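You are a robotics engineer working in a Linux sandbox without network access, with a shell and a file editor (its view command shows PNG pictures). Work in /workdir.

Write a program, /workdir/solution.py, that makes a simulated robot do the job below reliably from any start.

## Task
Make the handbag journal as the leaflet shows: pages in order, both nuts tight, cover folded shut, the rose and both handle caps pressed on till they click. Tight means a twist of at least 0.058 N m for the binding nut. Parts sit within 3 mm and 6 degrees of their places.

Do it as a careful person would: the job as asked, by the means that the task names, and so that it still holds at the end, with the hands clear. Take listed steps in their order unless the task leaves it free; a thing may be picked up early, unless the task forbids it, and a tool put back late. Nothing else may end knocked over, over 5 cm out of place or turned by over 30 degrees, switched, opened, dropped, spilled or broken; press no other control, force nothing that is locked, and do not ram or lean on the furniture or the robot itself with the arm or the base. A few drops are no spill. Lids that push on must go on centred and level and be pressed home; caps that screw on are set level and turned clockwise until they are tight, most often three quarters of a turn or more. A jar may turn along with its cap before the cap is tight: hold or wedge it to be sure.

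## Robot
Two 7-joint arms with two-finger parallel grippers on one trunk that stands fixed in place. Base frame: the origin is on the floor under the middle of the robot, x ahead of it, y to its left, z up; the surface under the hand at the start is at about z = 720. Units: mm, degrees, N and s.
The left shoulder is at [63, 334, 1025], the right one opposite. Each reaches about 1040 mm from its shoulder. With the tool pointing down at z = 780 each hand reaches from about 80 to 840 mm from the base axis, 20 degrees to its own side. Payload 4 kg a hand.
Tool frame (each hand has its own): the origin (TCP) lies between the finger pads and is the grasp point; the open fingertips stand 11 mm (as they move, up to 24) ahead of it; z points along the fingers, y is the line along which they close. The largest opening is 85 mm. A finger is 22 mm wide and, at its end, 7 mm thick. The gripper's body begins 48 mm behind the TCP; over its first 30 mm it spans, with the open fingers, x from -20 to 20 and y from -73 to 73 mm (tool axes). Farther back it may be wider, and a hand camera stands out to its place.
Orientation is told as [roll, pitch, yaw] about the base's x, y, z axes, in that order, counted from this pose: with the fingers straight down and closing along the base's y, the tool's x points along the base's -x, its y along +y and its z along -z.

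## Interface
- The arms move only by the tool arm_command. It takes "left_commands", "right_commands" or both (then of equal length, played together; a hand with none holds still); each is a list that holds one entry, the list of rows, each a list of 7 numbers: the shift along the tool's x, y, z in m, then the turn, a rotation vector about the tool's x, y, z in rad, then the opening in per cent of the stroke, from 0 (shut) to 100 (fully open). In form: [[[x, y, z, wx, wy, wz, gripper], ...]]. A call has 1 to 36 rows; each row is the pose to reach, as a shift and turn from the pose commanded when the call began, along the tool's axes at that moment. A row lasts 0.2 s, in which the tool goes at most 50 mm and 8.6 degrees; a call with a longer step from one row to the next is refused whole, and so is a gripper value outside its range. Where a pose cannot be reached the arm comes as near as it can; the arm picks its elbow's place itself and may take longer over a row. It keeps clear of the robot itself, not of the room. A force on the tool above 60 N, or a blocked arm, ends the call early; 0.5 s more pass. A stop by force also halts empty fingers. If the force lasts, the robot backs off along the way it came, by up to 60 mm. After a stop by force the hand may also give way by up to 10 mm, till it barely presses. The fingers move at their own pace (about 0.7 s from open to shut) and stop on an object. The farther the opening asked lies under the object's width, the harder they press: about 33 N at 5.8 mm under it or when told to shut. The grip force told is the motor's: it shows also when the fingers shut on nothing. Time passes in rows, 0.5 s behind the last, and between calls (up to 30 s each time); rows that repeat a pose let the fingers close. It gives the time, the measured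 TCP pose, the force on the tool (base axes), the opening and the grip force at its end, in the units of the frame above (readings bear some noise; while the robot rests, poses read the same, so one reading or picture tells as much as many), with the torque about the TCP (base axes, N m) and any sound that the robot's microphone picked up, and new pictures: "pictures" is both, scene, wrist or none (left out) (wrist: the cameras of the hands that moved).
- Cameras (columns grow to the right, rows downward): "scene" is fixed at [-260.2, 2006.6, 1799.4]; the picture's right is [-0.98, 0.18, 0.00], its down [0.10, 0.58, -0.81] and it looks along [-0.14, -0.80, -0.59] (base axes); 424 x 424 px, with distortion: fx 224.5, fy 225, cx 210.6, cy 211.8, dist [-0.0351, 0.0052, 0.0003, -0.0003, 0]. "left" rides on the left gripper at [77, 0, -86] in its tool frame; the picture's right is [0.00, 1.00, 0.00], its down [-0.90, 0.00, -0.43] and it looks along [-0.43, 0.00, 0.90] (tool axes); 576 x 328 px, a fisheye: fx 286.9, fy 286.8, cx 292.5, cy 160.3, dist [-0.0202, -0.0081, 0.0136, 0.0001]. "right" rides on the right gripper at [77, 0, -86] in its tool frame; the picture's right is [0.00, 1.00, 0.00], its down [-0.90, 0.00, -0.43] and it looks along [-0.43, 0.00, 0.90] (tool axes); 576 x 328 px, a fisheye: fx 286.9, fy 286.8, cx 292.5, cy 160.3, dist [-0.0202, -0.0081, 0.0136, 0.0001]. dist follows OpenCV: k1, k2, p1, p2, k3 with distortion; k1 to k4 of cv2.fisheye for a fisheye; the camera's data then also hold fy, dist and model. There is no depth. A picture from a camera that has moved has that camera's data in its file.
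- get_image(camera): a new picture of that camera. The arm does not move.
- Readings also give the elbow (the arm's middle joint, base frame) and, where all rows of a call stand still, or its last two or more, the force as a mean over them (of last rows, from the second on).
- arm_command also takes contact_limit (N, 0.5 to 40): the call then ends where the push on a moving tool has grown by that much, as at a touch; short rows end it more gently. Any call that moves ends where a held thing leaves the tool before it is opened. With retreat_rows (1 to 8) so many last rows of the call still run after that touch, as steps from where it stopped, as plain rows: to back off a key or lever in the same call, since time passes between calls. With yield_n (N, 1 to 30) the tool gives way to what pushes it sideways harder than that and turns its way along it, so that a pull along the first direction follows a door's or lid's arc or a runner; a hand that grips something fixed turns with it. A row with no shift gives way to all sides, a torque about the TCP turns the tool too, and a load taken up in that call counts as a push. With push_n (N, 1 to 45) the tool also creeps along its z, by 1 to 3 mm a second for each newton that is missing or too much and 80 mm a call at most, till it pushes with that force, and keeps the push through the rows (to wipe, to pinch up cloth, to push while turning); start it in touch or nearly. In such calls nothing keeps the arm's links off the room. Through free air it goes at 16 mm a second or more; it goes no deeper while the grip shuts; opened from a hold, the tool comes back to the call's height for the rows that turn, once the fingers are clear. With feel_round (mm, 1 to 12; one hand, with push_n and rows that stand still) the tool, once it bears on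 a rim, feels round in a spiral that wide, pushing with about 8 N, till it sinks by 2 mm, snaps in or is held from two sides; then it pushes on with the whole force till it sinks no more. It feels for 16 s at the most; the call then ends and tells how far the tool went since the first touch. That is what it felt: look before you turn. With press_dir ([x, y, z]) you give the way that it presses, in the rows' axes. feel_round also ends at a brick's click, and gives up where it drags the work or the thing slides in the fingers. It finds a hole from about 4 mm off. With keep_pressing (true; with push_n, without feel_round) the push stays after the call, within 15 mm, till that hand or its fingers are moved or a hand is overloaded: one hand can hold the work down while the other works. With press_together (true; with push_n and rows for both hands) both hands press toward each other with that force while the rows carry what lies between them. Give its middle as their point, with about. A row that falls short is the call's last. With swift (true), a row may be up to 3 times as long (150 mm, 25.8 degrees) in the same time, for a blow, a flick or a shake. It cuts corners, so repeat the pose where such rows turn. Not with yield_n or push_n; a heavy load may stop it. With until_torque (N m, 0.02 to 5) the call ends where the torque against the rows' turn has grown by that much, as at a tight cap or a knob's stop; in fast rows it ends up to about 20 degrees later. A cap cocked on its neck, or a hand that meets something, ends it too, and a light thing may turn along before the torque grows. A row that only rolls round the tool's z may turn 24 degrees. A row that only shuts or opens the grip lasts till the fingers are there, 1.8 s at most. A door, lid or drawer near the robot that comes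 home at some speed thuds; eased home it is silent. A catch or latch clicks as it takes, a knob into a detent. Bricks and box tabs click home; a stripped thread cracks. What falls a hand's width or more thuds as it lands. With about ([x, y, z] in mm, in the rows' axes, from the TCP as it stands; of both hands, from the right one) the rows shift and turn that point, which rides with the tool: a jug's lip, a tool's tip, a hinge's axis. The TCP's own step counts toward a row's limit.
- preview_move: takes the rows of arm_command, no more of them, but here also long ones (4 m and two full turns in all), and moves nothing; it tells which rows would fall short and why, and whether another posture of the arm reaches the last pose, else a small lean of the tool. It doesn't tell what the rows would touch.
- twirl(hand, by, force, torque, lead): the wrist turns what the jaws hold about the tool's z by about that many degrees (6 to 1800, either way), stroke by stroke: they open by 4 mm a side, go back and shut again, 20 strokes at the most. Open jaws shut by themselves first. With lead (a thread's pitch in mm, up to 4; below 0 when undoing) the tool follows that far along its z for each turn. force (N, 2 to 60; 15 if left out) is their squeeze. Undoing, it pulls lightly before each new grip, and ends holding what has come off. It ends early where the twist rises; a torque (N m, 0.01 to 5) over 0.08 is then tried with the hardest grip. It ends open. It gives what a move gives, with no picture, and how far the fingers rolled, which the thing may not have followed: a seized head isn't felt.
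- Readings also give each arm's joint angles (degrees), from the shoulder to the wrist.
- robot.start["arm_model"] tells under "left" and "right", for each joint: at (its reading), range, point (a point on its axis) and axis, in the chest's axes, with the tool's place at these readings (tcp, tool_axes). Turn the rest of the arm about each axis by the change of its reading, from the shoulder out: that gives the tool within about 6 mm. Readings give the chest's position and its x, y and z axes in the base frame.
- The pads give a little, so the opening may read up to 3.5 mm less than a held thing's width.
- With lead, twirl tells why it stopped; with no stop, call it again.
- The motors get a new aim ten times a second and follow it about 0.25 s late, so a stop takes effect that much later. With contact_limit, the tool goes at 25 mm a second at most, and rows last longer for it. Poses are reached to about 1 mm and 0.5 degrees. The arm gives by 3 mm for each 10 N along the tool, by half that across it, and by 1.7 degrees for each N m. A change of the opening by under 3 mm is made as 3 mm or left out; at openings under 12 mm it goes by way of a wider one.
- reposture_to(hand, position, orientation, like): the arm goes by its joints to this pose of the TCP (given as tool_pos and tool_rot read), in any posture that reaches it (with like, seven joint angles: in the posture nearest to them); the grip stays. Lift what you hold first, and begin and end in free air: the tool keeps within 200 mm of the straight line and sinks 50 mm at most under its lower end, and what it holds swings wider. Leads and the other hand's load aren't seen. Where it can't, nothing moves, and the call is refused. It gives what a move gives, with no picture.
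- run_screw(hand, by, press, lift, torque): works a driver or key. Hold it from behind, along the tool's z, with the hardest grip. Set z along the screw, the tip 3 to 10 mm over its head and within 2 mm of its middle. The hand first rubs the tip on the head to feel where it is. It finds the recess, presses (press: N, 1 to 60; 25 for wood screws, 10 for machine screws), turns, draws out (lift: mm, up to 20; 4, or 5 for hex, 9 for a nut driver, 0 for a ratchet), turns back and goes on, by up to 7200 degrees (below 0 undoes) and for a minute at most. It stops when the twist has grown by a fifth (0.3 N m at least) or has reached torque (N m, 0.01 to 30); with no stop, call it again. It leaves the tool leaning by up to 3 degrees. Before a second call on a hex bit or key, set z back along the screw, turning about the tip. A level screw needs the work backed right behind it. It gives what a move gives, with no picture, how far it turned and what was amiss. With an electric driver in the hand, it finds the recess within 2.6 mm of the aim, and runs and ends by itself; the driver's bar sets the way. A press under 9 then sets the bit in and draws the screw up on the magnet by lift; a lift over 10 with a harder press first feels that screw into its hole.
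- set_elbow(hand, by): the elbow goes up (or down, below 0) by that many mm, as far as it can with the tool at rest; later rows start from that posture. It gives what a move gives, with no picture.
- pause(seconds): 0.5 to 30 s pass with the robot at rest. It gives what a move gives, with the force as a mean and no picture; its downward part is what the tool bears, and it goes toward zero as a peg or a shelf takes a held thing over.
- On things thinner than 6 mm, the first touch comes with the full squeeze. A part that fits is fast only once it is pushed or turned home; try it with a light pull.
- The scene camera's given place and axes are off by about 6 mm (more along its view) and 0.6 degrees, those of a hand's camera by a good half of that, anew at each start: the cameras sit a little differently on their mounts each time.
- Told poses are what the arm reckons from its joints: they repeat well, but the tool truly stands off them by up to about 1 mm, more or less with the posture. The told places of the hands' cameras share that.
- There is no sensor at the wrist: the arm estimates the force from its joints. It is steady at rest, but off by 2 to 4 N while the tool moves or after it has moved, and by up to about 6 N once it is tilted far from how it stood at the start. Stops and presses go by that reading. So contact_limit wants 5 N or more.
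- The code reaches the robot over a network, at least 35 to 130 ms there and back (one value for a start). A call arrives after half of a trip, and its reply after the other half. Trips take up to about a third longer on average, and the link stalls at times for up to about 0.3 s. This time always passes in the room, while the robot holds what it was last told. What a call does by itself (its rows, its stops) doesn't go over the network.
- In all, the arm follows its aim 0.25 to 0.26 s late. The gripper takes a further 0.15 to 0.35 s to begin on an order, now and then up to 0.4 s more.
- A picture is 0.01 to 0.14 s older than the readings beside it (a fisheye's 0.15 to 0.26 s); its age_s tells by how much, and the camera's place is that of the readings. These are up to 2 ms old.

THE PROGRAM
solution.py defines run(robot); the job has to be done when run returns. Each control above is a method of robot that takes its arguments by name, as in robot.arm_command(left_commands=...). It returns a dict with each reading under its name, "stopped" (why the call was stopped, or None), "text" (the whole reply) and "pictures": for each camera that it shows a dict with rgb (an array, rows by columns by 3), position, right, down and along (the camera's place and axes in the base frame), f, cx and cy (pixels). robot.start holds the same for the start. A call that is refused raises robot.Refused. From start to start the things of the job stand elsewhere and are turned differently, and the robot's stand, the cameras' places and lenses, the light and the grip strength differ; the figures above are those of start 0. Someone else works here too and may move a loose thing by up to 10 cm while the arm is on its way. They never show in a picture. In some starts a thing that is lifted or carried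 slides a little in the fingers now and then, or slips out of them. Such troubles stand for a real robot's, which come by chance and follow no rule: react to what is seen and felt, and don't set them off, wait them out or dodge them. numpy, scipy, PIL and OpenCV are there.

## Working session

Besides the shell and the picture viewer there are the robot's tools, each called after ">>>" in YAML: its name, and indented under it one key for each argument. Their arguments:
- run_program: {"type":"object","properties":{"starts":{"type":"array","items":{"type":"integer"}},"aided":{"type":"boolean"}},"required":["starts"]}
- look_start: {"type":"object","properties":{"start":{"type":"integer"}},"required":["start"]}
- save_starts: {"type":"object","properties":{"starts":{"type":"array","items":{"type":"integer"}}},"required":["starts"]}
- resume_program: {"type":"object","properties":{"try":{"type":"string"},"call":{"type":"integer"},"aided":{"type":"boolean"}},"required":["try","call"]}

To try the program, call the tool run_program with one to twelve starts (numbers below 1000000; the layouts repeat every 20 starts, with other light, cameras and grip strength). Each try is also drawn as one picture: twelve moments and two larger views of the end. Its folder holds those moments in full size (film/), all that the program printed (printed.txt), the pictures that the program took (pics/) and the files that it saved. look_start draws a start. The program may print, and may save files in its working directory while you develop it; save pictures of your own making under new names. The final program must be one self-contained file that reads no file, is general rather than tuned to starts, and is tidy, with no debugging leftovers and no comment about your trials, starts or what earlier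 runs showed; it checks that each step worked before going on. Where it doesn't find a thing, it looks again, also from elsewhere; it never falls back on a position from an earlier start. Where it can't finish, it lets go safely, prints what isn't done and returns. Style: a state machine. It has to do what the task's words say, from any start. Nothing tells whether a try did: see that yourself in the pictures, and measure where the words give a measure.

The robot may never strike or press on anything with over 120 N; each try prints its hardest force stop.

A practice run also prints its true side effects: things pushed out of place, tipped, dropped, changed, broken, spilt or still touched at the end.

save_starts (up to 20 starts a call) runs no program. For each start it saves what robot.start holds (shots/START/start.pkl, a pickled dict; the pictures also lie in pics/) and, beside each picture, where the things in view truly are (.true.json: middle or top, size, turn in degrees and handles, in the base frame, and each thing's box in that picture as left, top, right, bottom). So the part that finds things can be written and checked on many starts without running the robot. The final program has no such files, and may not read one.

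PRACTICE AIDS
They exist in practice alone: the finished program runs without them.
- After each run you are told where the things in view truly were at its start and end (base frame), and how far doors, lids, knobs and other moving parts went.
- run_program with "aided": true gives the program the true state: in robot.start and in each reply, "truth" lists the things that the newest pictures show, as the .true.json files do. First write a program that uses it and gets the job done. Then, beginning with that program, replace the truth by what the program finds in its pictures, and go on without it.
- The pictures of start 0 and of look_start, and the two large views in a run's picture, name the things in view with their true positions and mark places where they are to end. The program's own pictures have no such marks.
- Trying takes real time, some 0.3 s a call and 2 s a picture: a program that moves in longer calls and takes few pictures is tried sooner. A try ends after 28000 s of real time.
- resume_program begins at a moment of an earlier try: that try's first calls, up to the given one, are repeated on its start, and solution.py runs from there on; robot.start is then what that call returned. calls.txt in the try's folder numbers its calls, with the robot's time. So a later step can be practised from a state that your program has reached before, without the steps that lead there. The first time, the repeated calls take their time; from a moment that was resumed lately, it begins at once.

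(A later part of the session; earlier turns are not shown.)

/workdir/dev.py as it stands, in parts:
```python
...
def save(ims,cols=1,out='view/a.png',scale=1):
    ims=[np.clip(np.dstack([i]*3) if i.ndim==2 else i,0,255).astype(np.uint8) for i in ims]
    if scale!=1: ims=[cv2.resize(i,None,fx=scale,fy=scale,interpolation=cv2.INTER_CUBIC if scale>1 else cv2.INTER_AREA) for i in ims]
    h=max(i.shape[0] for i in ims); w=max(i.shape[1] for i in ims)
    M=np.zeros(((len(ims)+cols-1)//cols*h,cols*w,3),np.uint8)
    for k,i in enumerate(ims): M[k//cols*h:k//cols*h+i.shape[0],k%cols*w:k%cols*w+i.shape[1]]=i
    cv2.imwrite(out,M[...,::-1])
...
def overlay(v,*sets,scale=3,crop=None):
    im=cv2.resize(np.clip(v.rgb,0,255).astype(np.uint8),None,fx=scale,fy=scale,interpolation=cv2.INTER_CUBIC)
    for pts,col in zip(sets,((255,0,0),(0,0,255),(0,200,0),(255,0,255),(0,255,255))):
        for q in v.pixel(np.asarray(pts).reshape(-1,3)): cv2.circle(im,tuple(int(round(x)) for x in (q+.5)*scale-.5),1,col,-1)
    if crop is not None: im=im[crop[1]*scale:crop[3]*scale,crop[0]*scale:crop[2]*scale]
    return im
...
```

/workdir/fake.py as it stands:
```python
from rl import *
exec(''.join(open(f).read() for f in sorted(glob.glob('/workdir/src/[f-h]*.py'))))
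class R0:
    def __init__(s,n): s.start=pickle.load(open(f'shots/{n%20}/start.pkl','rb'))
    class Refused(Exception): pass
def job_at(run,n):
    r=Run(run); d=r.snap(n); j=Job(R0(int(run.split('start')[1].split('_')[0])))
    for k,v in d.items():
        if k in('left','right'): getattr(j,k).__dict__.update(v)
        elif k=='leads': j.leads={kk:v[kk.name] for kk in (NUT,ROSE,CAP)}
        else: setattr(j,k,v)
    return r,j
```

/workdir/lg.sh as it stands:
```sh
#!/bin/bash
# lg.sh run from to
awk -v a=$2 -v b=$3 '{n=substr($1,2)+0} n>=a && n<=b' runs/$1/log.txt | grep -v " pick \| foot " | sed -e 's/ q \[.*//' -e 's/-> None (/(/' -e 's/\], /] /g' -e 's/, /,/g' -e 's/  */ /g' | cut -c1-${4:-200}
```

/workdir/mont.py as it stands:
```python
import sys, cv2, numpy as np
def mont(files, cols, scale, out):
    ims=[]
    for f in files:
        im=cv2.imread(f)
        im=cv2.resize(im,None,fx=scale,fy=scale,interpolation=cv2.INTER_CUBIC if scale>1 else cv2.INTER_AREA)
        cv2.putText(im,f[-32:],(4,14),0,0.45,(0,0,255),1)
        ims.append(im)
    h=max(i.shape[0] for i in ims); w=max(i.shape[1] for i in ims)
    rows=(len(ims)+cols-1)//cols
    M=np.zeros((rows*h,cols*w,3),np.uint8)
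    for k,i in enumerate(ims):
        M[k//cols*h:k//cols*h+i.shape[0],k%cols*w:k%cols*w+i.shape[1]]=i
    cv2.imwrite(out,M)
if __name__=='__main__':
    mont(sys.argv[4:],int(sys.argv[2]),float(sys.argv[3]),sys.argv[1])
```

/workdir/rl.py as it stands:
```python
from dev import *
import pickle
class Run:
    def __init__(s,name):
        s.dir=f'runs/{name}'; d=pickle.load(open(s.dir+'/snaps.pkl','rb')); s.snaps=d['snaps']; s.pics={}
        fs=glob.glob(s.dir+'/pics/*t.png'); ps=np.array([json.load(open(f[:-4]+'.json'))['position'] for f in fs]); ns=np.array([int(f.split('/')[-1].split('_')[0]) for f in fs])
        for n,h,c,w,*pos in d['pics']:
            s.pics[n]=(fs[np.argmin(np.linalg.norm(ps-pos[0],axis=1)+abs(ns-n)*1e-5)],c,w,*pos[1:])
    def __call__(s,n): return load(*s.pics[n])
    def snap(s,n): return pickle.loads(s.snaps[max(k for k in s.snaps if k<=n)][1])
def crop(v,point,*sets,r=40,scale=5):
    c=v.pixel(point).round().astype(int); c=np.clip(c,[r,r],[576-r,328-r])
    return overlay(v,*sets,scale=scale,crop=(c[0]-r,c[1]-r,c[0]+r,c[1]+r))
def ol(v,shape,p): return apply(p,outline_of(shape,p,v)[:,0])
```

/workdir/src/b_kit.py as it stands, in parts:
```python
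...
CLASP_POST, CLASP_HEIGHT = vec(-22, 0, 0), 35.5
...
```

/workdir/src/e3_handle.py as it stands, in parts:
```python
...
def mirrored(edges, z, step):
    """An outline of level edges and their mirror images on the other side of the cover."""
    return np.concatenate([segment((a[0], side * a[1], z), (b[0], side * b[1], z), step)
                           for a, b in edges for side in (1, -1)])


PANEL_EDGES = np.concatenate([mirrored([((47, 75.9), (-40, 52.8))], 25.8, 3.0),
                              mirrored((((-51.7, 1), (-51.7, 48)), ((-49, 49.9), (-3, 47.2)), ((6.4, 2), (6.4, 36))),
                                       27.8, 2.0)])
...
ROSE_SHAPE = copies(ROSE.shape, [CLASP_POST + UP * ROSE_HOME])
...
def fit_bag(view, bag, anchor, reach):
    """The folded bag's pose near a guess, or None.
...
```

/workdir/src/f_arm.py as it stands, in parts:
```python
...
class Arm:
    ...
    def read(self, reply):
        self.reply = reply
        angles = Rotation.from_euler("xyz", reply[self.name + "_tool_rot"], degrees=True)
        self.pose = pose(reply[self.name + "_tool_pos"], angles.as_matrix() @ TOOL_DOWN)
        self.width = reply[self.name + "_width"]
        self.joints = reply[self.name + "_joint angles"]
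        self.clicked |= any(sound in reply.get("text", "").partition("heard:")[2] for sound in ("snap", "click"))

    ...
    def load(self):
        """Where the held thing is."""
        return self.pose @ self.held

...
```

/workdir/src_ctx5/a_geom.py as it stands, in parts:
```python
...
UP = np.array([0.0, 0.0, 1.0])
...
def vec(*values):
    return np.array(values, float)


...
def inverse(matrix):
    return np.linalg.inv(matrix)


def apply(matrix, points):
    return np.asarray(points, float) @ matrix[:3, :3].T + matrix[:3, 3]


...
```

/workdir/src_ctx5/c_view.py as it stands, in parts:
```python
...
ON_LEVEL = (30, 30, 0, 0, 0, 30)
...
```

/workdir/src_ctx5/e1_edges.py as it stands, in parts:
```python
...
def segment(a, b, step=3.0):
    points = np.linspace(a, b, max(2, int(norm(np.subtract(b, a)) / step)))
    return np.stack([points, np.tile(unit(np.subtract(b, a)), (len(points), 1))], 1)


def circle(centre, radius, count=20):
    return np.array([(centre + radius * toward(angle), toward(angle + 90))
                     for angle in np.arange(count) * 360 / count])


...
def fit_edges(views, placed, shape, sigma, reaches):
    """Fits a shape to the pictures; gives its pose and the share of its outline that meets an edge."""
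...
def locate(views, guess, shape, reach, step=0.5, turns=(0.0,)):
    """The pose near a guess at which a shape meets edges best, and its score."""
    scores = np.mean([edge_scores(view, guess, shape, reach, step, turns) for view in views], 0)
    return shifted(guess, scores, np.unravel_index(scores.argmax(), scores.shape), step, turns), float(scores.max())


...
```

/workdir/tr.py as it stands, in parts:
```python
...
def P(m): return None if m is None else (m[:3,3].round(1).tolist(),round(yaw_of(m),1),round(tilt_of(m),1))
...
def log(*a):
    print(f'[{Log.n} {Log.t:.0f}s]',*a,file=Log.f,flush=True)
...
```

```bash
cd /workdir && ./lg.sh 024_start6 176 200 200 | grep -v get_image; ./lg.sh 024_start7 200 225 200 | grep -v "get_image\|lead_panel"; ls runs/024_start6 | grep close; python3 mont.py view/a.png 2 1.4 runs/024_start6/peek_*close*.jpg runs/024_start11/peek_*close*.jpg
```

```text
[178 301s] corner right -> [-29.38,32.12,40.23]
[179 303s] right touch ([480.2,3.5,778.0] 0.1,131.0) -> True ([480.7,2.8,786.0] -0.0,130.8) w 0.0 F [1.0,-2.5,2.8]
[179 303s] corner right -> [-29.98,31.49,32.53]
[180 305s] corner right -> [-34.48,32.0,31.73]
[181 306s] right touch ([480.2,-1.6,778.0] 0.1,131.0) -> True ([480.1,-1.7,781.9] 0.0,130.6) w 0.0 F [0.9,-0.7,3.3]
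[181 306s] corner right -> [-34.41,32.06,28.48]
[182 307s] close_panel done (([512.1,95.3,779.4] -0.0,131.1),'w',0.0,'F',[1.0,0.7,4.9] 'q',[-26,63,-42,104,-28,25,29]) (([480.1,-1.3,781.7] 0.1,130.5),'w',0.0,'F',[0.3,-1.1,6.0] 'q',[1,54,-16,109,-79,
[184 307s] corner right -> [-33.98,32.09,28.31]
[186 311s] == PRESS_ROSE real 604
[192 322s] fit_part ['V189','V192'] rose [307.13,390.38,732.0] -> [([308.5,392.2,726.5] 0.0,0.0),0.64]
[192 322s] locate ['V189'] ([308.5,392.2,726.5] 0.0,0.0) -> [([308.5,392.2,726.5] 0.0,0.0),0.63]
[192 322s] locate ['V192'] ([308.5,392.2,726.5] 0.0,0.0) -> [([308.5,392.2,726.5] 0.0,0.0),0.65]
[195 327s] locate ['V195'] ([308.5,392.2,726.5] -165.0,0.0) -> [([308.2,392.5,726.5] -165.0,0.0),0.57]
[195 327s] fit_edges ['V195','V189','V192'] -> [([308.5,392.3,726.3] -165.0,0.0),0.92]
[197 331s] left touch ([310.9,393.0,765.6] 15.0,174.0) ([310.9,393.0,752.6] 15.0,174.0) -> False ([311.0,393.0,752.8] 15.3,173.9) w 40.0 F [-0.1,1.5,-0.5]
[198 332s] left grip 0 ([311.0,392.9,752.9] 15.4,174.3) w 23.6 F [1.1,0.3,-0.7]
[200 338s] fit_held V200 rose ([512.8,26.9,805.8] -89.9,0.5) -> ([512.8,26.8,805.8] -89.9,0.5)
[200 338s] fit_bag V200 ([512.3,48.6,734.8] 90.1,0.0) -> ([512.9,49.6,734.8] 90.2,0.0)
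[207 343s] corner right -> [-29.28,31.22,39.83]
[208 346s] right touch ([470.4,-119.1,778.1] 1.4,131.0) -> True ([471.3,-119.4,781.3] 1.1,131.0) w 0.0 F [-0.3,-0.4,3.4]
[208 346s] corner right -> [-29.55,31.03,27.66]
[209 347s] close_panel done (([500.6,-33.4,779.2] 1.1,131.1),'w',0.0,'F',[-1.4,1.3,5.1] 'q',[-12,65,-46,103,-34,12,24]) (([471.3,-119.3,781.3] 1.1,131.0),'w',0.0,'F',[-0.7,-0.7,6.8] 'q',[-28,59,-37,11
[211 347s] corner right -> [-29.45,30.99,27.66]
[213 350s] == PRESS_ROSE real 670
[219 361s] fit_part ['V216','V219'] rose [443.11,220.53,732.0] -> [([446.1,222.0,727.0] 0.0,0.0),0.65]
[219 361s] locate ['V216'] ([446.1,222.0,727.0] 0.0,0.0) -> [([446.1,222.0,727.0] 0.0,0.0),0.65]
[219 361s] locate ['V219'] ([446.1,222.0,727.0] 0.0,0.0) -> [([446.1,222.0,727.0] 0.0,0.0),0.65]
[222 368s] locate ['V222'] ([446.1,222.0,727.0] -165.0,0.0) -> [([446.3,221.7,727.0] -165.0,0.0),0.55]
[222 368s] fit_edges ['V222','V216','V219'] -> [([446.1,221.8,726.7] -165.0,0.0),0.92]
[224 371s] left touch ([446.1,221.8,766.2] 15.0,180.0) ([446.1,221.8,753.2] 15.0,180.0) -> False ([445.8,221.4,753.8] 14.8,179.9) w 40.0 F [-0.3,0.8,1.5]
[225 372s] left grip 0 ([445.7,221.4,753.9] 14.8,179.9) w 23.7 F [-0.3,0.7,1.6]
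peek_158_close_panel_left.jpg
peek_159_close_panel_right.jpg
peek_182_close_panel_left.jpg
peek_183_close_panel_right.jpg
```

View /workdir/view/a.png

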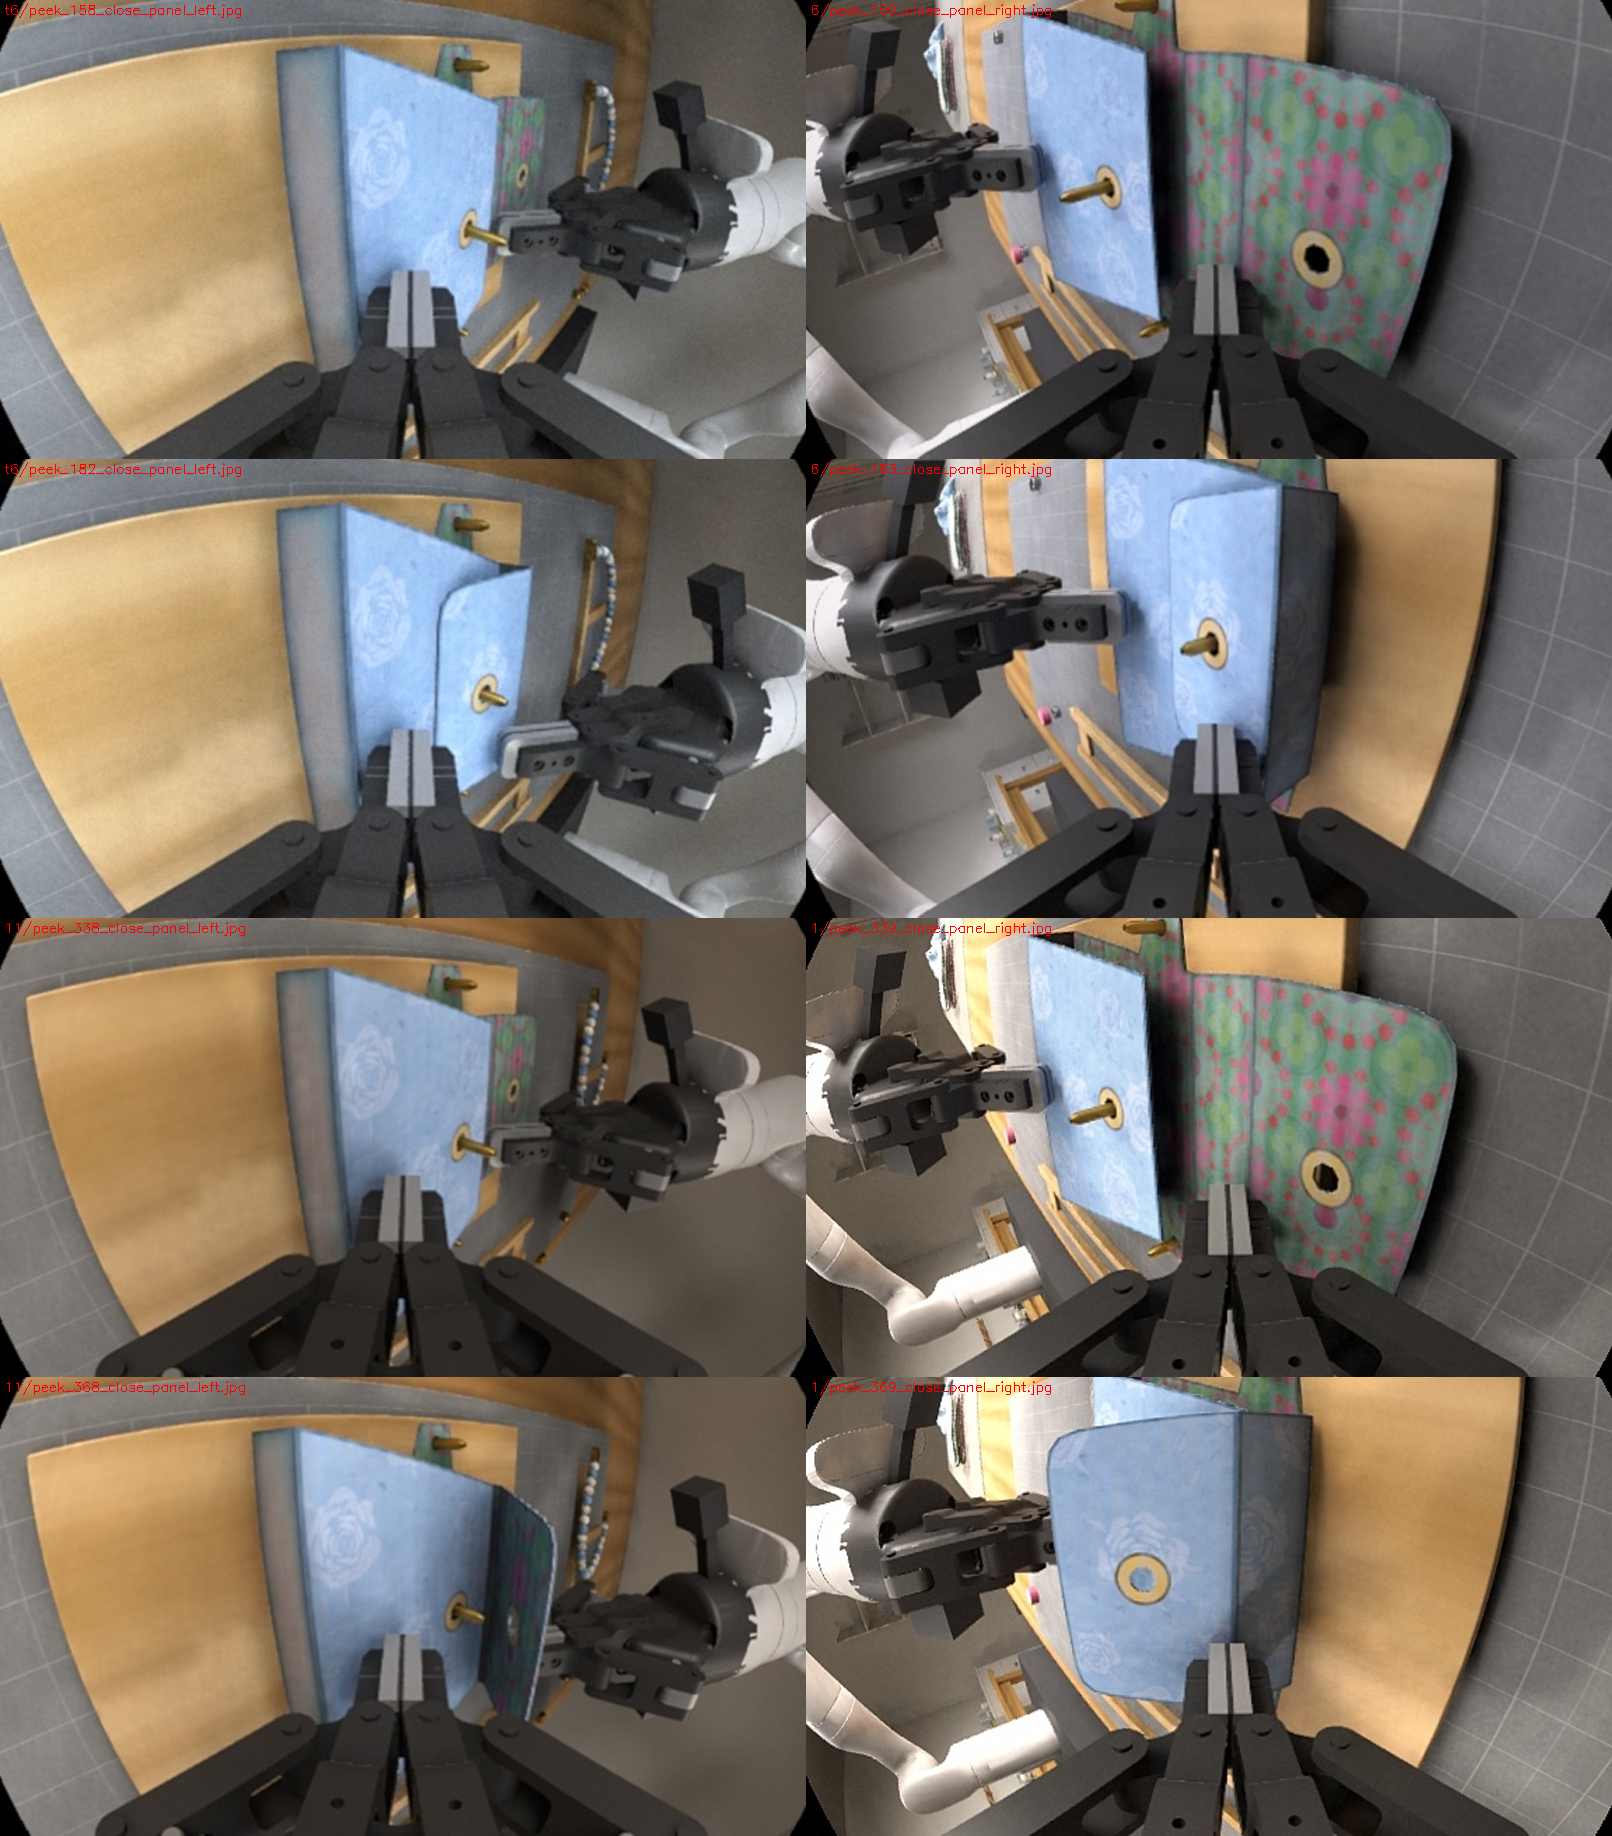

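```bash
cd /workdir && cat > t1.py <<'E'
from fake import *
FLAP_EDGES=mirrored((((-51.7, 1), (-51.7, 48)), ((-49, 49.9), (-3, 47.2)), ((6.4, 2), (6.4, 36))), 27.8, 2.0)
RING=circle(CLASP_POST+UP*28.4,8.2,40)
for s in (6,7,0,11,13,16,18):
    run=f'024_start{s}'
    fs=sorted(glob.glob(f'runs/{run}/peek_*close_panel_right.jpg'))
    for f in fs:
        n=int(f.split('peek_')[1][:3]); r,j=job_at(run,n)
        pf=[p for p in sorted(glob.glob(f'runs/{run}/pics/*right.png'))]
        im=cv2.imread(f).astype(float)
        cand=[p for p in pf if abs(int(p.split('/')[-1][:3])-n)<400]
        p=min(cand,key=lambda p:abs(cv2.imread(p)[::8,::8]-im[::8,::8]).mean())
        v=load(p,j.right.correction,0.)
        c=j.right.bias@j.cover
        out=[]
        for sh in (FLAP_EDGES,RING,np.concatenate([FLAP_EDGES,RING])):
            b,sc=locate([v],c,lambda e:sh,7,0.5,np.arange(-3,3.1,1)); out.append((round(sc,2),(inverse(c)@b)[:2,3].round(1).tolist()))
        b=fit_bag(v,c,lambda e:RING,12)
        print(s,n,out,None if b is None else P(inverse(c)@b))
E
python3 t1.py
```

```text
6 159 [(0.08, [-7.0, 6.0]), (0.17, [6.0, -6.5]), (0.07, [-7.0, 7.0])] ([-4.62, -0.38, 0.0], 2.4, 0.0)
6 183 [(0.35, [-0.5, 0.0]), (0.49, [-4.5, -2.5]), (0.28, [-0.0, 0.0])] ([-2.65, -1.81, 0.0], -0.4, 0.0)
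7 188 [(0.07, [-7.0, -0.3]), (0.19, [5.3, -7.1]), (0.07, [-6.9, 3.7])] None
7 210 [(0.36, [1.5, 1.0]), (0.47, [-3.1, -2.4]), (0.29, [1.5, 0.5])] ([-0.87, -2.16, 0.0], -0.24, 0.0)
0 196 [(0.08, [-4.7, 5.3]), (0.22, [6.7, -6.4]), (0.08, [1.3, 5.4])] ([-2.28, -0.15, 0.0], 1.45, 0.0)
0 222 [(0.3, [6.9, -2.4]), (0.16, [-6.9, 1.9]), (0.22, [6.9, -1.9])] ([4.93, -4.17, 0.0], -0.24, 0.0)
11 339 [(0.1, [-2.2, 5.1]), (0.15, [6.6, -6.9]), (0.09, [-2.2, 5.6])] ([1.6, -4.81, 0.0], 1.18, 0.0)
11 369 [(0.19, [-7.2, -2.6]), (0.14, [-6.3, 4.3]), (0.16, [-7.2, -2.6])] ([14.63, -0.33, 0.0], 1.51, 0.0)
13 305 [(0.08, [-3.9, 1.7]), (0.17, [6.7, -6.8]), (0.07, [0.2, -7.0])] None
13 335 [(0.13, [-7.2, -5.2]), (0.14, [-4.3, 5.2]), (0.1, [-7.3, -5.7])] None
16 338 [(0.07, [1.7, -6.6]), (0.14, [6.7, -7.3]), (0.08, [2.3, -5.6])] ([-17.87, -7.96, 0.0], -0.8, 0.0)
18 360 [(0.09, [-1.4, 3.0]), (0.15, [6.9, -7.1]), (0.08, [-5.9, 7.1])] ([-0.47, -3.24, 0.0], 1.78, 0.0)
18 390 [(0.17, [-7.1, -3.9]), (0.12, [-0.9, 6.5]), (0.13, [-7.1, -3.9])] None
```

```bash
cd /workdir && grep -h "fit_bag\|==" runs/024_start6/log.txt | tail -22 | cut -c1-150; grep -h "fit_bag\|==" runs/024_start7/log.txt | tail -18 | cut -c1-150; cat > t2.py <<'E'
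from fake import *
def fb(view, bag, anchor, reach):
    bag, s0 = locate([view], bag, lambda eye: PANEL_EDGES, reach, reach / 24, np.linspace(-1, 1, 41) * min(reach / 2, 30))
    bag, met = fit_edges([view], bag, lambda eye: PANEL_EDGES, ON_LEVEL, (3, 1.5, 1.0)); b1=bag
    s1=locate([view],bag,lambda eye: PANEL_EDGES,0.5)[1]
    bag, s2 = locate([view], bag, anchor, 3.5, 0.25)
    bag, anchored = fit_edges([view], bag, anchor, (3, 3, 0, 0, 0, 1), (0.7,))
    return bag, (inverse(b1)@bag)[:2,3].round(1), np.round([s0,met,s1,s2,anchored],2)
for s in (6,7):
    run=f'024_start{s}'; r=Run(run)
    for l in open(f'runs/{run}/log.txt'):
        if 'fit_bag' in l:
            n=int(l.split(' V')[1].split()[0]); _,j=job_at(run,n); v=r(n)
            st=r.snaps[max(k for k in r.snaps if k<=n)][0]
            arm=j.left if st=='PRESS_ROSE' else j.right
            c=arm.bias@j.cover
            b,d,sc=fb(v,c,ear_shape if st=='PRESS_ROSE' else ROSE_SHAPE,12)
            print(s,n,st,P(b),d,sc)
E
python3 t2.py
```

```text
[30 79s] == SEAT_COVER real 78
[31 82s] == CALIBRATE real 82
[31 82s] == STACK_PAGES real 82
[46 111s] == STACK_PAGES real 117
[60 132s] == STACK_PAGES real 140
[74 153s] == STACK_PAGES real 161
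[88 172s] == STACK_PAGES real 184
[102 192s] == STACK_PAGES real 204
[102 192s] == MAKE_ROOM real 204
[117 226s] == FOLD_FRONT real 230
[160 283s] == FOLD_FLAP real 466
[186 311s] == PRESS_ROSE real 604
[200 338s]    fit_bag V200 ([512.3, 48.6, 734.8], 90.1, 0.0) -> ([512.9, 49.6, 734.8], 90.2, 0.0)
[211 361s] == LAY_HANDLE real 846
[213 366s]    fit_bag V213 ([512.6, 49.4, 734.7], 90.1, 0.0) -> ([513.7, 48.4, 734.7], 89.9, 0.0)
[228 395s]    fit_bag V228 ([513.7, 48.4, 734.7], 89.9, 0.0) -> ([514.0, 47.7, 734.7], 90.0, 0.0)
[228 395s] == PRESS_CAPS real 885
[242 427s]    fit_bag V242 ([514.0, 47.7, 734.7], 90.0, 0.0) -> ([504.3, 39.3, 734.7], 88.5, 0.0)
[250 441s] == PRESS_CAPS real 931
[264 470s]    fit_bag V264 ([504.3, 39.3, 734.7], 88.5, 0.0) -> ([498.5, 27.5, 734.7], 93.8, 0.0)
[280 496s] == PRESS_CAPS real 1045
[296 534s]    fit_bag V296 ([498.5, 27.5, 734.7], 93.8, 0.0) -> ([495.0, 30.1, 734.7], 97.6, 0.0)
[88 173s] == STACK_PAGES real 193
[97 185s] == STACK_PAGES real 204
[111 207s] == STACK_PAGES real 229
[111 207s] == MAKE_ROOM real 229
[133 246s] == MAKE_ROOM real 271
[143 266s] == FOLD_FRONT real 286
[189 325s] == FOLD_FLAP real 544
[213 350s] == PRESS_ROSE real 670
[227 378s]    fit_bag V227 ([500.6, -74.2, 735.2], 91.2, 0.0) -> ([499.9, -73.5, 735.2], 91.1, 0.0)
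[246 414s] == LAY_HANDLE real 988
[248 419s]    fit_bag V248 ([500.6, -72.9, 734.8], 91.3, 0.0) -> ([502.2, -74.5, 734.8], 91.0, 0.0)
[263 450s]    fit_bag V263 ([502.2, -74.5, 734.8], 91.0, 0.0) -> ([503.1, -79.6, 734.8], 86.7, 0.0)
[263 450s] == LAY_HANDLE real 1022
[264 452s]    fit_bag V264 ([503.1, -79.6, 734.8], 86.7, 0.0) -> ([505.8, -84.0, 734.8], 83.2, 0.0)
[279 480s]    fit_bag V279 ([505.8, -84.0, 734.8], 83.2, 0.0) -> ([507.1, -90.1, 734.8], 79.0, 0.0)
[279 480s] == LAY_HANDLE real 1057
[280 482s]    fit_bag V280 ([507.1, -90.1, 734.8], 79.0, 0.0) -> ([506.9, -89.8, 734.8], 78.9, 0.0)
[295 510s]    fit_bag V295 ([506.9, -89.8, 734.8], 78.9, 0.0) -> ([507.2, -90.0, 734.8], 78.9, 0.0)
6 200 PRESS_ROSE ([512.9, 49.56, 734.82], 90.14, 0.0) [-2.2  0.5] [0.33 0.66 0.33 0.23 0.78]
6 213 LAY_HANDLE ([513.73, 48.53, 734.73], 90.0, 0.0) [-0.  -0.2] [0.48 0.88 0.49 0.64 1.  ]
6 228 PRESS_CAPS ([513.97, 47.86, 734.73], 90.13, 0.0) [0.1 0. ] [0.49 0.94 0.49 0.66 0.97]
6 242 PRESS_CAPS ([513.64, 47.86, 734.73], 90.52, 0.0) [ 0.9 -0.5] [0.42 0.74 0.42 0.64 0.97]
6 264 PRESS_CAPS ([510.75, 47.71, 734.73], 88.6, 0.0) [-0.  -0.4] [0.43 0.76 0.42 0.63 0.92]
6 296 PRESS_CAPS ([499.26, 12.83, 734.73], 90.74, 0.0) [-3.1 -0.7] [0.26 0.67 0.25 0.05 0.37]
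7 227 PRESS_ROSE ([499.94, -73.4, 735.22], 91.0, 0.0) [-2.7  0.2] [0.35 0.63 0.35 0.29 0.83]
7 248 LAY_HANDLE ([502.32, -74.11, 734.85], 90.59, 0.0) [-1.1 -0. ] [0.53 0.7  0.47 0.58 0.98]
7 263 LAY_HANDLE ([501.8, -74.0, 734.85], 91.05, 0.0) [-1.3  0.1] [0.53 0.8  0.47 0.61 0.98]
7 264 LAY_HANDLE ([502.23, -74.26, 734.85], 90.93, 0.0) [-1.3  0.1] [0.46 0.79 0.46 0.62 0.98]
7 279 LAY_HANDLE ([503.43, -74.83, 734.85], 85.26, 0.0) [ 2.5 -0. ] [0.23 0.52 0.25 0.6  1.  ]
7 280 LAY_HANDLE ([503.76, -74.59, 734.85], 84.15, 0.0) [2.7 0.1] [0.22 0.44 0.21 0.56 0.98]
7 295 LAY_HANDLE ([503.86, -74.91, 734.85], 85.27, 0.0) [ 2.4 -0.3] [0.22 0.51 0.25 0.6  0.98]
```

```bash
cd /workdir && cat > t3.py <<'E'
from fake import *
ims=[]
for s,n in ((6,200),(7,227)):
    r,j=job_at(f'024_start{s}',n); v=r(n); c=j.cover
    b=fit_bag(v,c,ear_shape,12); b=c if b is None else b
    ims.append(overlay(v,apply(b,PANEL_EDGES[:,0]),ol(v,ear_shape,b),scale=2))
save(ims,1)
E
python3 t3.py
```

```text
(no output)
```

View /workdir/view/a.png

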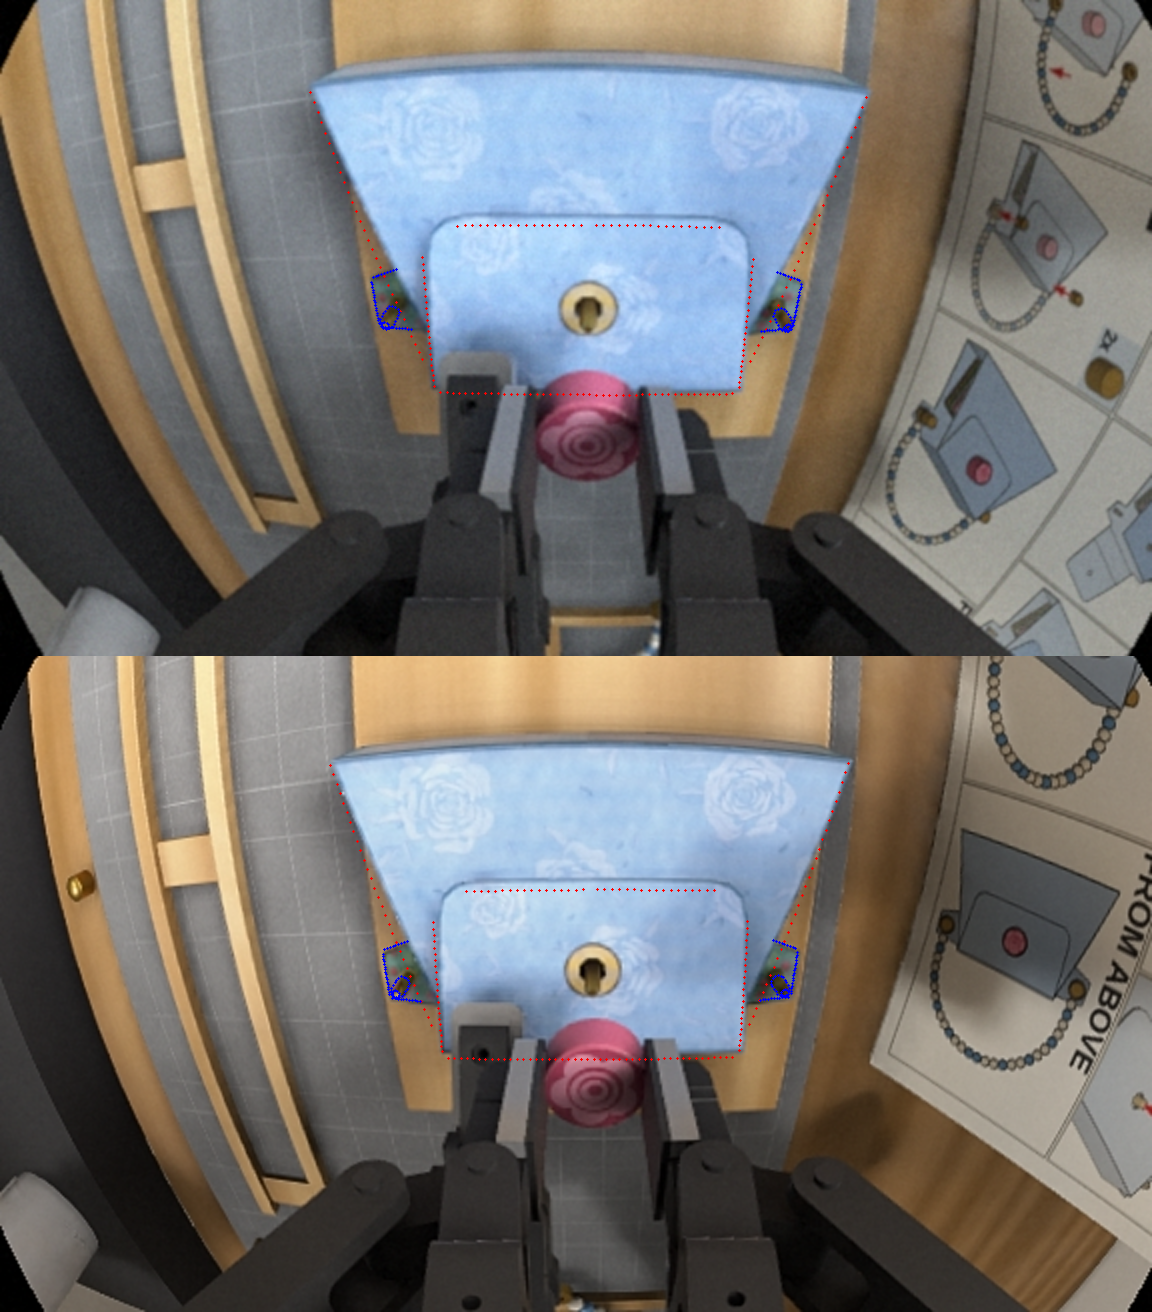

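```bash
cd /workdir && cat > t4.py <<'E'
from fake import *
def mirrored(edges, step):
    return np.concatenate([segment(np.multiply(a, (1, side, 1)), np.multiply(b, (1, side, 1)), step) for a, b in edges for side in (1, -1)])
def flap_edges(sag):
    def at(u,v): return vec(u,v,27.8-sag*(u+51))
    return mirrored(((at(-51.7, 1), at(-51.7, 48)), (at(-49, 49.9), at(-3, 47.2)), (at(6.4, 2), at(6.4, 36))),2.0)
def front_edges(sag): return mirrored([((47, 75.9, 25.8), (-40, 52.8, 25.8-87*sag))], 3.0)
for sag in (0.06,0.09,0.12,0.15):
  print('sag',sag)
  E=np.concatenate([flap_edges(sag),front_edges(sag)])
  for s,n in ((6,200),(7,227)):
    r,j=job_at(f'024_start{s}',n); v=r(n); c=j.cover
    bag, s0 = locate([v], c, lambda eye: E, 12, .5, np.linspace(-6, 6, 41))
    bag, met = fit_edges([v], bag, lambda eye: E, ON_LEVEL, (3, 1.5, 1.0)); b1=bag
    s1=locate([v],bag,lambda eye: E,0.5)[1]
    bag, s2 = locate([v], bag, ear_shape, 3, 0.25)
    bag, anchored = fit_edges([v], bag, ear_shape, (3, 3, 0, 0, 0, 1), (0.7,))
    print(' ',P(bag), (inverse(b1)@bag)[:2,3].round(1), np.round([s0,met,s1,s2,anchored],2))
E
python3 t4.py; cat > t1.py <<'E'
exec(open('t4.py').read().split('for sag')[0])
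for s in (6,7,0,11,13,16,18):
    run=f'024_start{s}'
    fs=sorted(glob.glob(f'runs/{run}/peek_*close_panel_right.jpg'))
    for f in fs:
        n=int(f.split('peek_')[1][:3]); r,j=job_at(run,n)
        pf=[p for p in sorted(glob.glob(f'runs/{run}/pics/*right.png'))]
        im=cv2.imread(f).astype(float)
        p=min(pf,key=lambda p:abs(cv2.imread(p)[::8,::8]-im[::8,::8]).mean())
        v=load(p,j.right.correction,0.)
        c=j.right.bias@j.cover
        out=[]
        for sag in (.06,.09,.12,.15):
            sh=np.concatenate([flap_edges(sag),circle(CLASP_POST+UP*(28.4-29*sag),8.2,60)])
            b,sc=locate([v],c,lambda e:sh,6,0.5,np.arange(-3,3.1,1)); out.append((round(sc,2),(inverse(c)@b)[:2,3].round(1).tolist()))
        print(s,n,out)
E
python3 t1.py
```

```text
sag 0.06
  ([512.85, 49.59, 734.82], 90.16, 0.0) [-2.4  0.4] [0.38 0.63 0.38 0.22 0.78]
  ([499.91, -73.33, 735.22], 91.0, 0.0) [-3.1  0.6] [0.42 0.65 0.42 0.28 0.81]
sag 0.09
  ([512.86, 49.59, 734.82], 90.15, 0.0) [-1.8  0.3] [0.43 0.72 0.43 0.22 0.78]
  ([499.92, -73.5, 735.22], 91.04, 0.0) [-1.4  0.5] [0.47 0.74 0.45 0.3  0.81]
sag 0.12
  ([512.78, 49.61, 734.82], 90.15, 0.0) [-1.2  0.4] [0.46 0.86 0.46 0.22 0.77]
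  ([499.86, -73.37, 735.22], 91.07, 0.0) [-0.8  0.5] [0.51 0.86 0.5  0.3  0.82]
sag 0.15
  ([512.71, 49.49, 734.82], 90.21, 0.0) [-0.5  0.5] [0.48 0.87 0.46 0.23 0.73]
  ([499.86, -73.38, 735.22], 91.06, 0.0) [-0.2  0.5] [0.52 0.93 0.52 0.3  0.82]
6 159 [(0.05, [6.0, -6.0]), (0.05, [-5.0, 4.5]), (0.05, [-4.5, 5.5]), (0.06, [-5.5, 6.0])]
6 183 [(0.32, [-2.5, 1.0]), (0.4, [-1.5, 1.0]), (0.48, [-0.5, 0.0]), (0.46, [1.5, -0.0])]
7 188 [(0.05, [3.4, -6.1]), (0.05, [-0.9, 6.0]), (0.04, [-5.9, 3.6]), (0.05, [-5.4, 5.6])]
7 210 [(0.3, [1.0, -0.0]), (0.38, [0.5, 0.5]), (0.43, [1.5, -0.0]), (0.42, [3.0, -0.1])]
0 196 [(0.05, [-4.7, 6.3]), (0.05, [-2.2, 6.1]), (0.06, [-4.7, 5.3]), (0.06, [-4.7, 4.8])]
0 222 [(0.19, [5.4, -2.8]), (0.19, [5.9, -1.3]), (0.17, [5.9, -1.8]), (0.16, [5.4, -2.3])]
11 339 [(0.06, [-1.2, 6.1]), (0.06, [-5.2, 5.8]), (0.07, [-2.7, 5.2]), (0.06, [-1.7, 6.1])]
11 369 [(0.13, [-4.2, -2.8]), (0.13, [-6.2, -3.2]), (0.13, [-4.2, -3.3]), (0.12, [3.4, -2.7])]
13 305 [(0.06, [-3.4, 2.7]), (0.05, [0.2, 4.0]), (0.05, [-4.7, 6.2]), (0.05, [-4.8, 4.7])]
13 335 [(0.11, [-1.2, -5.4]), (0.1, [-5.3, -5.8]), (0.11, [1.3, -5.6]), (0.11, [1.3, -5.1])]
16 338 [(0.05, [1.7, -6.1]), (0.04, [-5.2, 6.2]), (0.04, [0.2, 5.5]), (0.11, [-6.2, -5.2])]
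18 360 [(0.05, [-3.9, 5.1]), (0.05, [-5.4, 4.6]), (0.05, [-4.4, 6.1]), (0.06, [-4.9, 4.6])]
18 390 [(0.11, [-4.1, -4.4]), (0.1, [-1.1, -4.5]), (0.11, [3.4, -4.1]), (0.11, [4.9, -4.1])]
```

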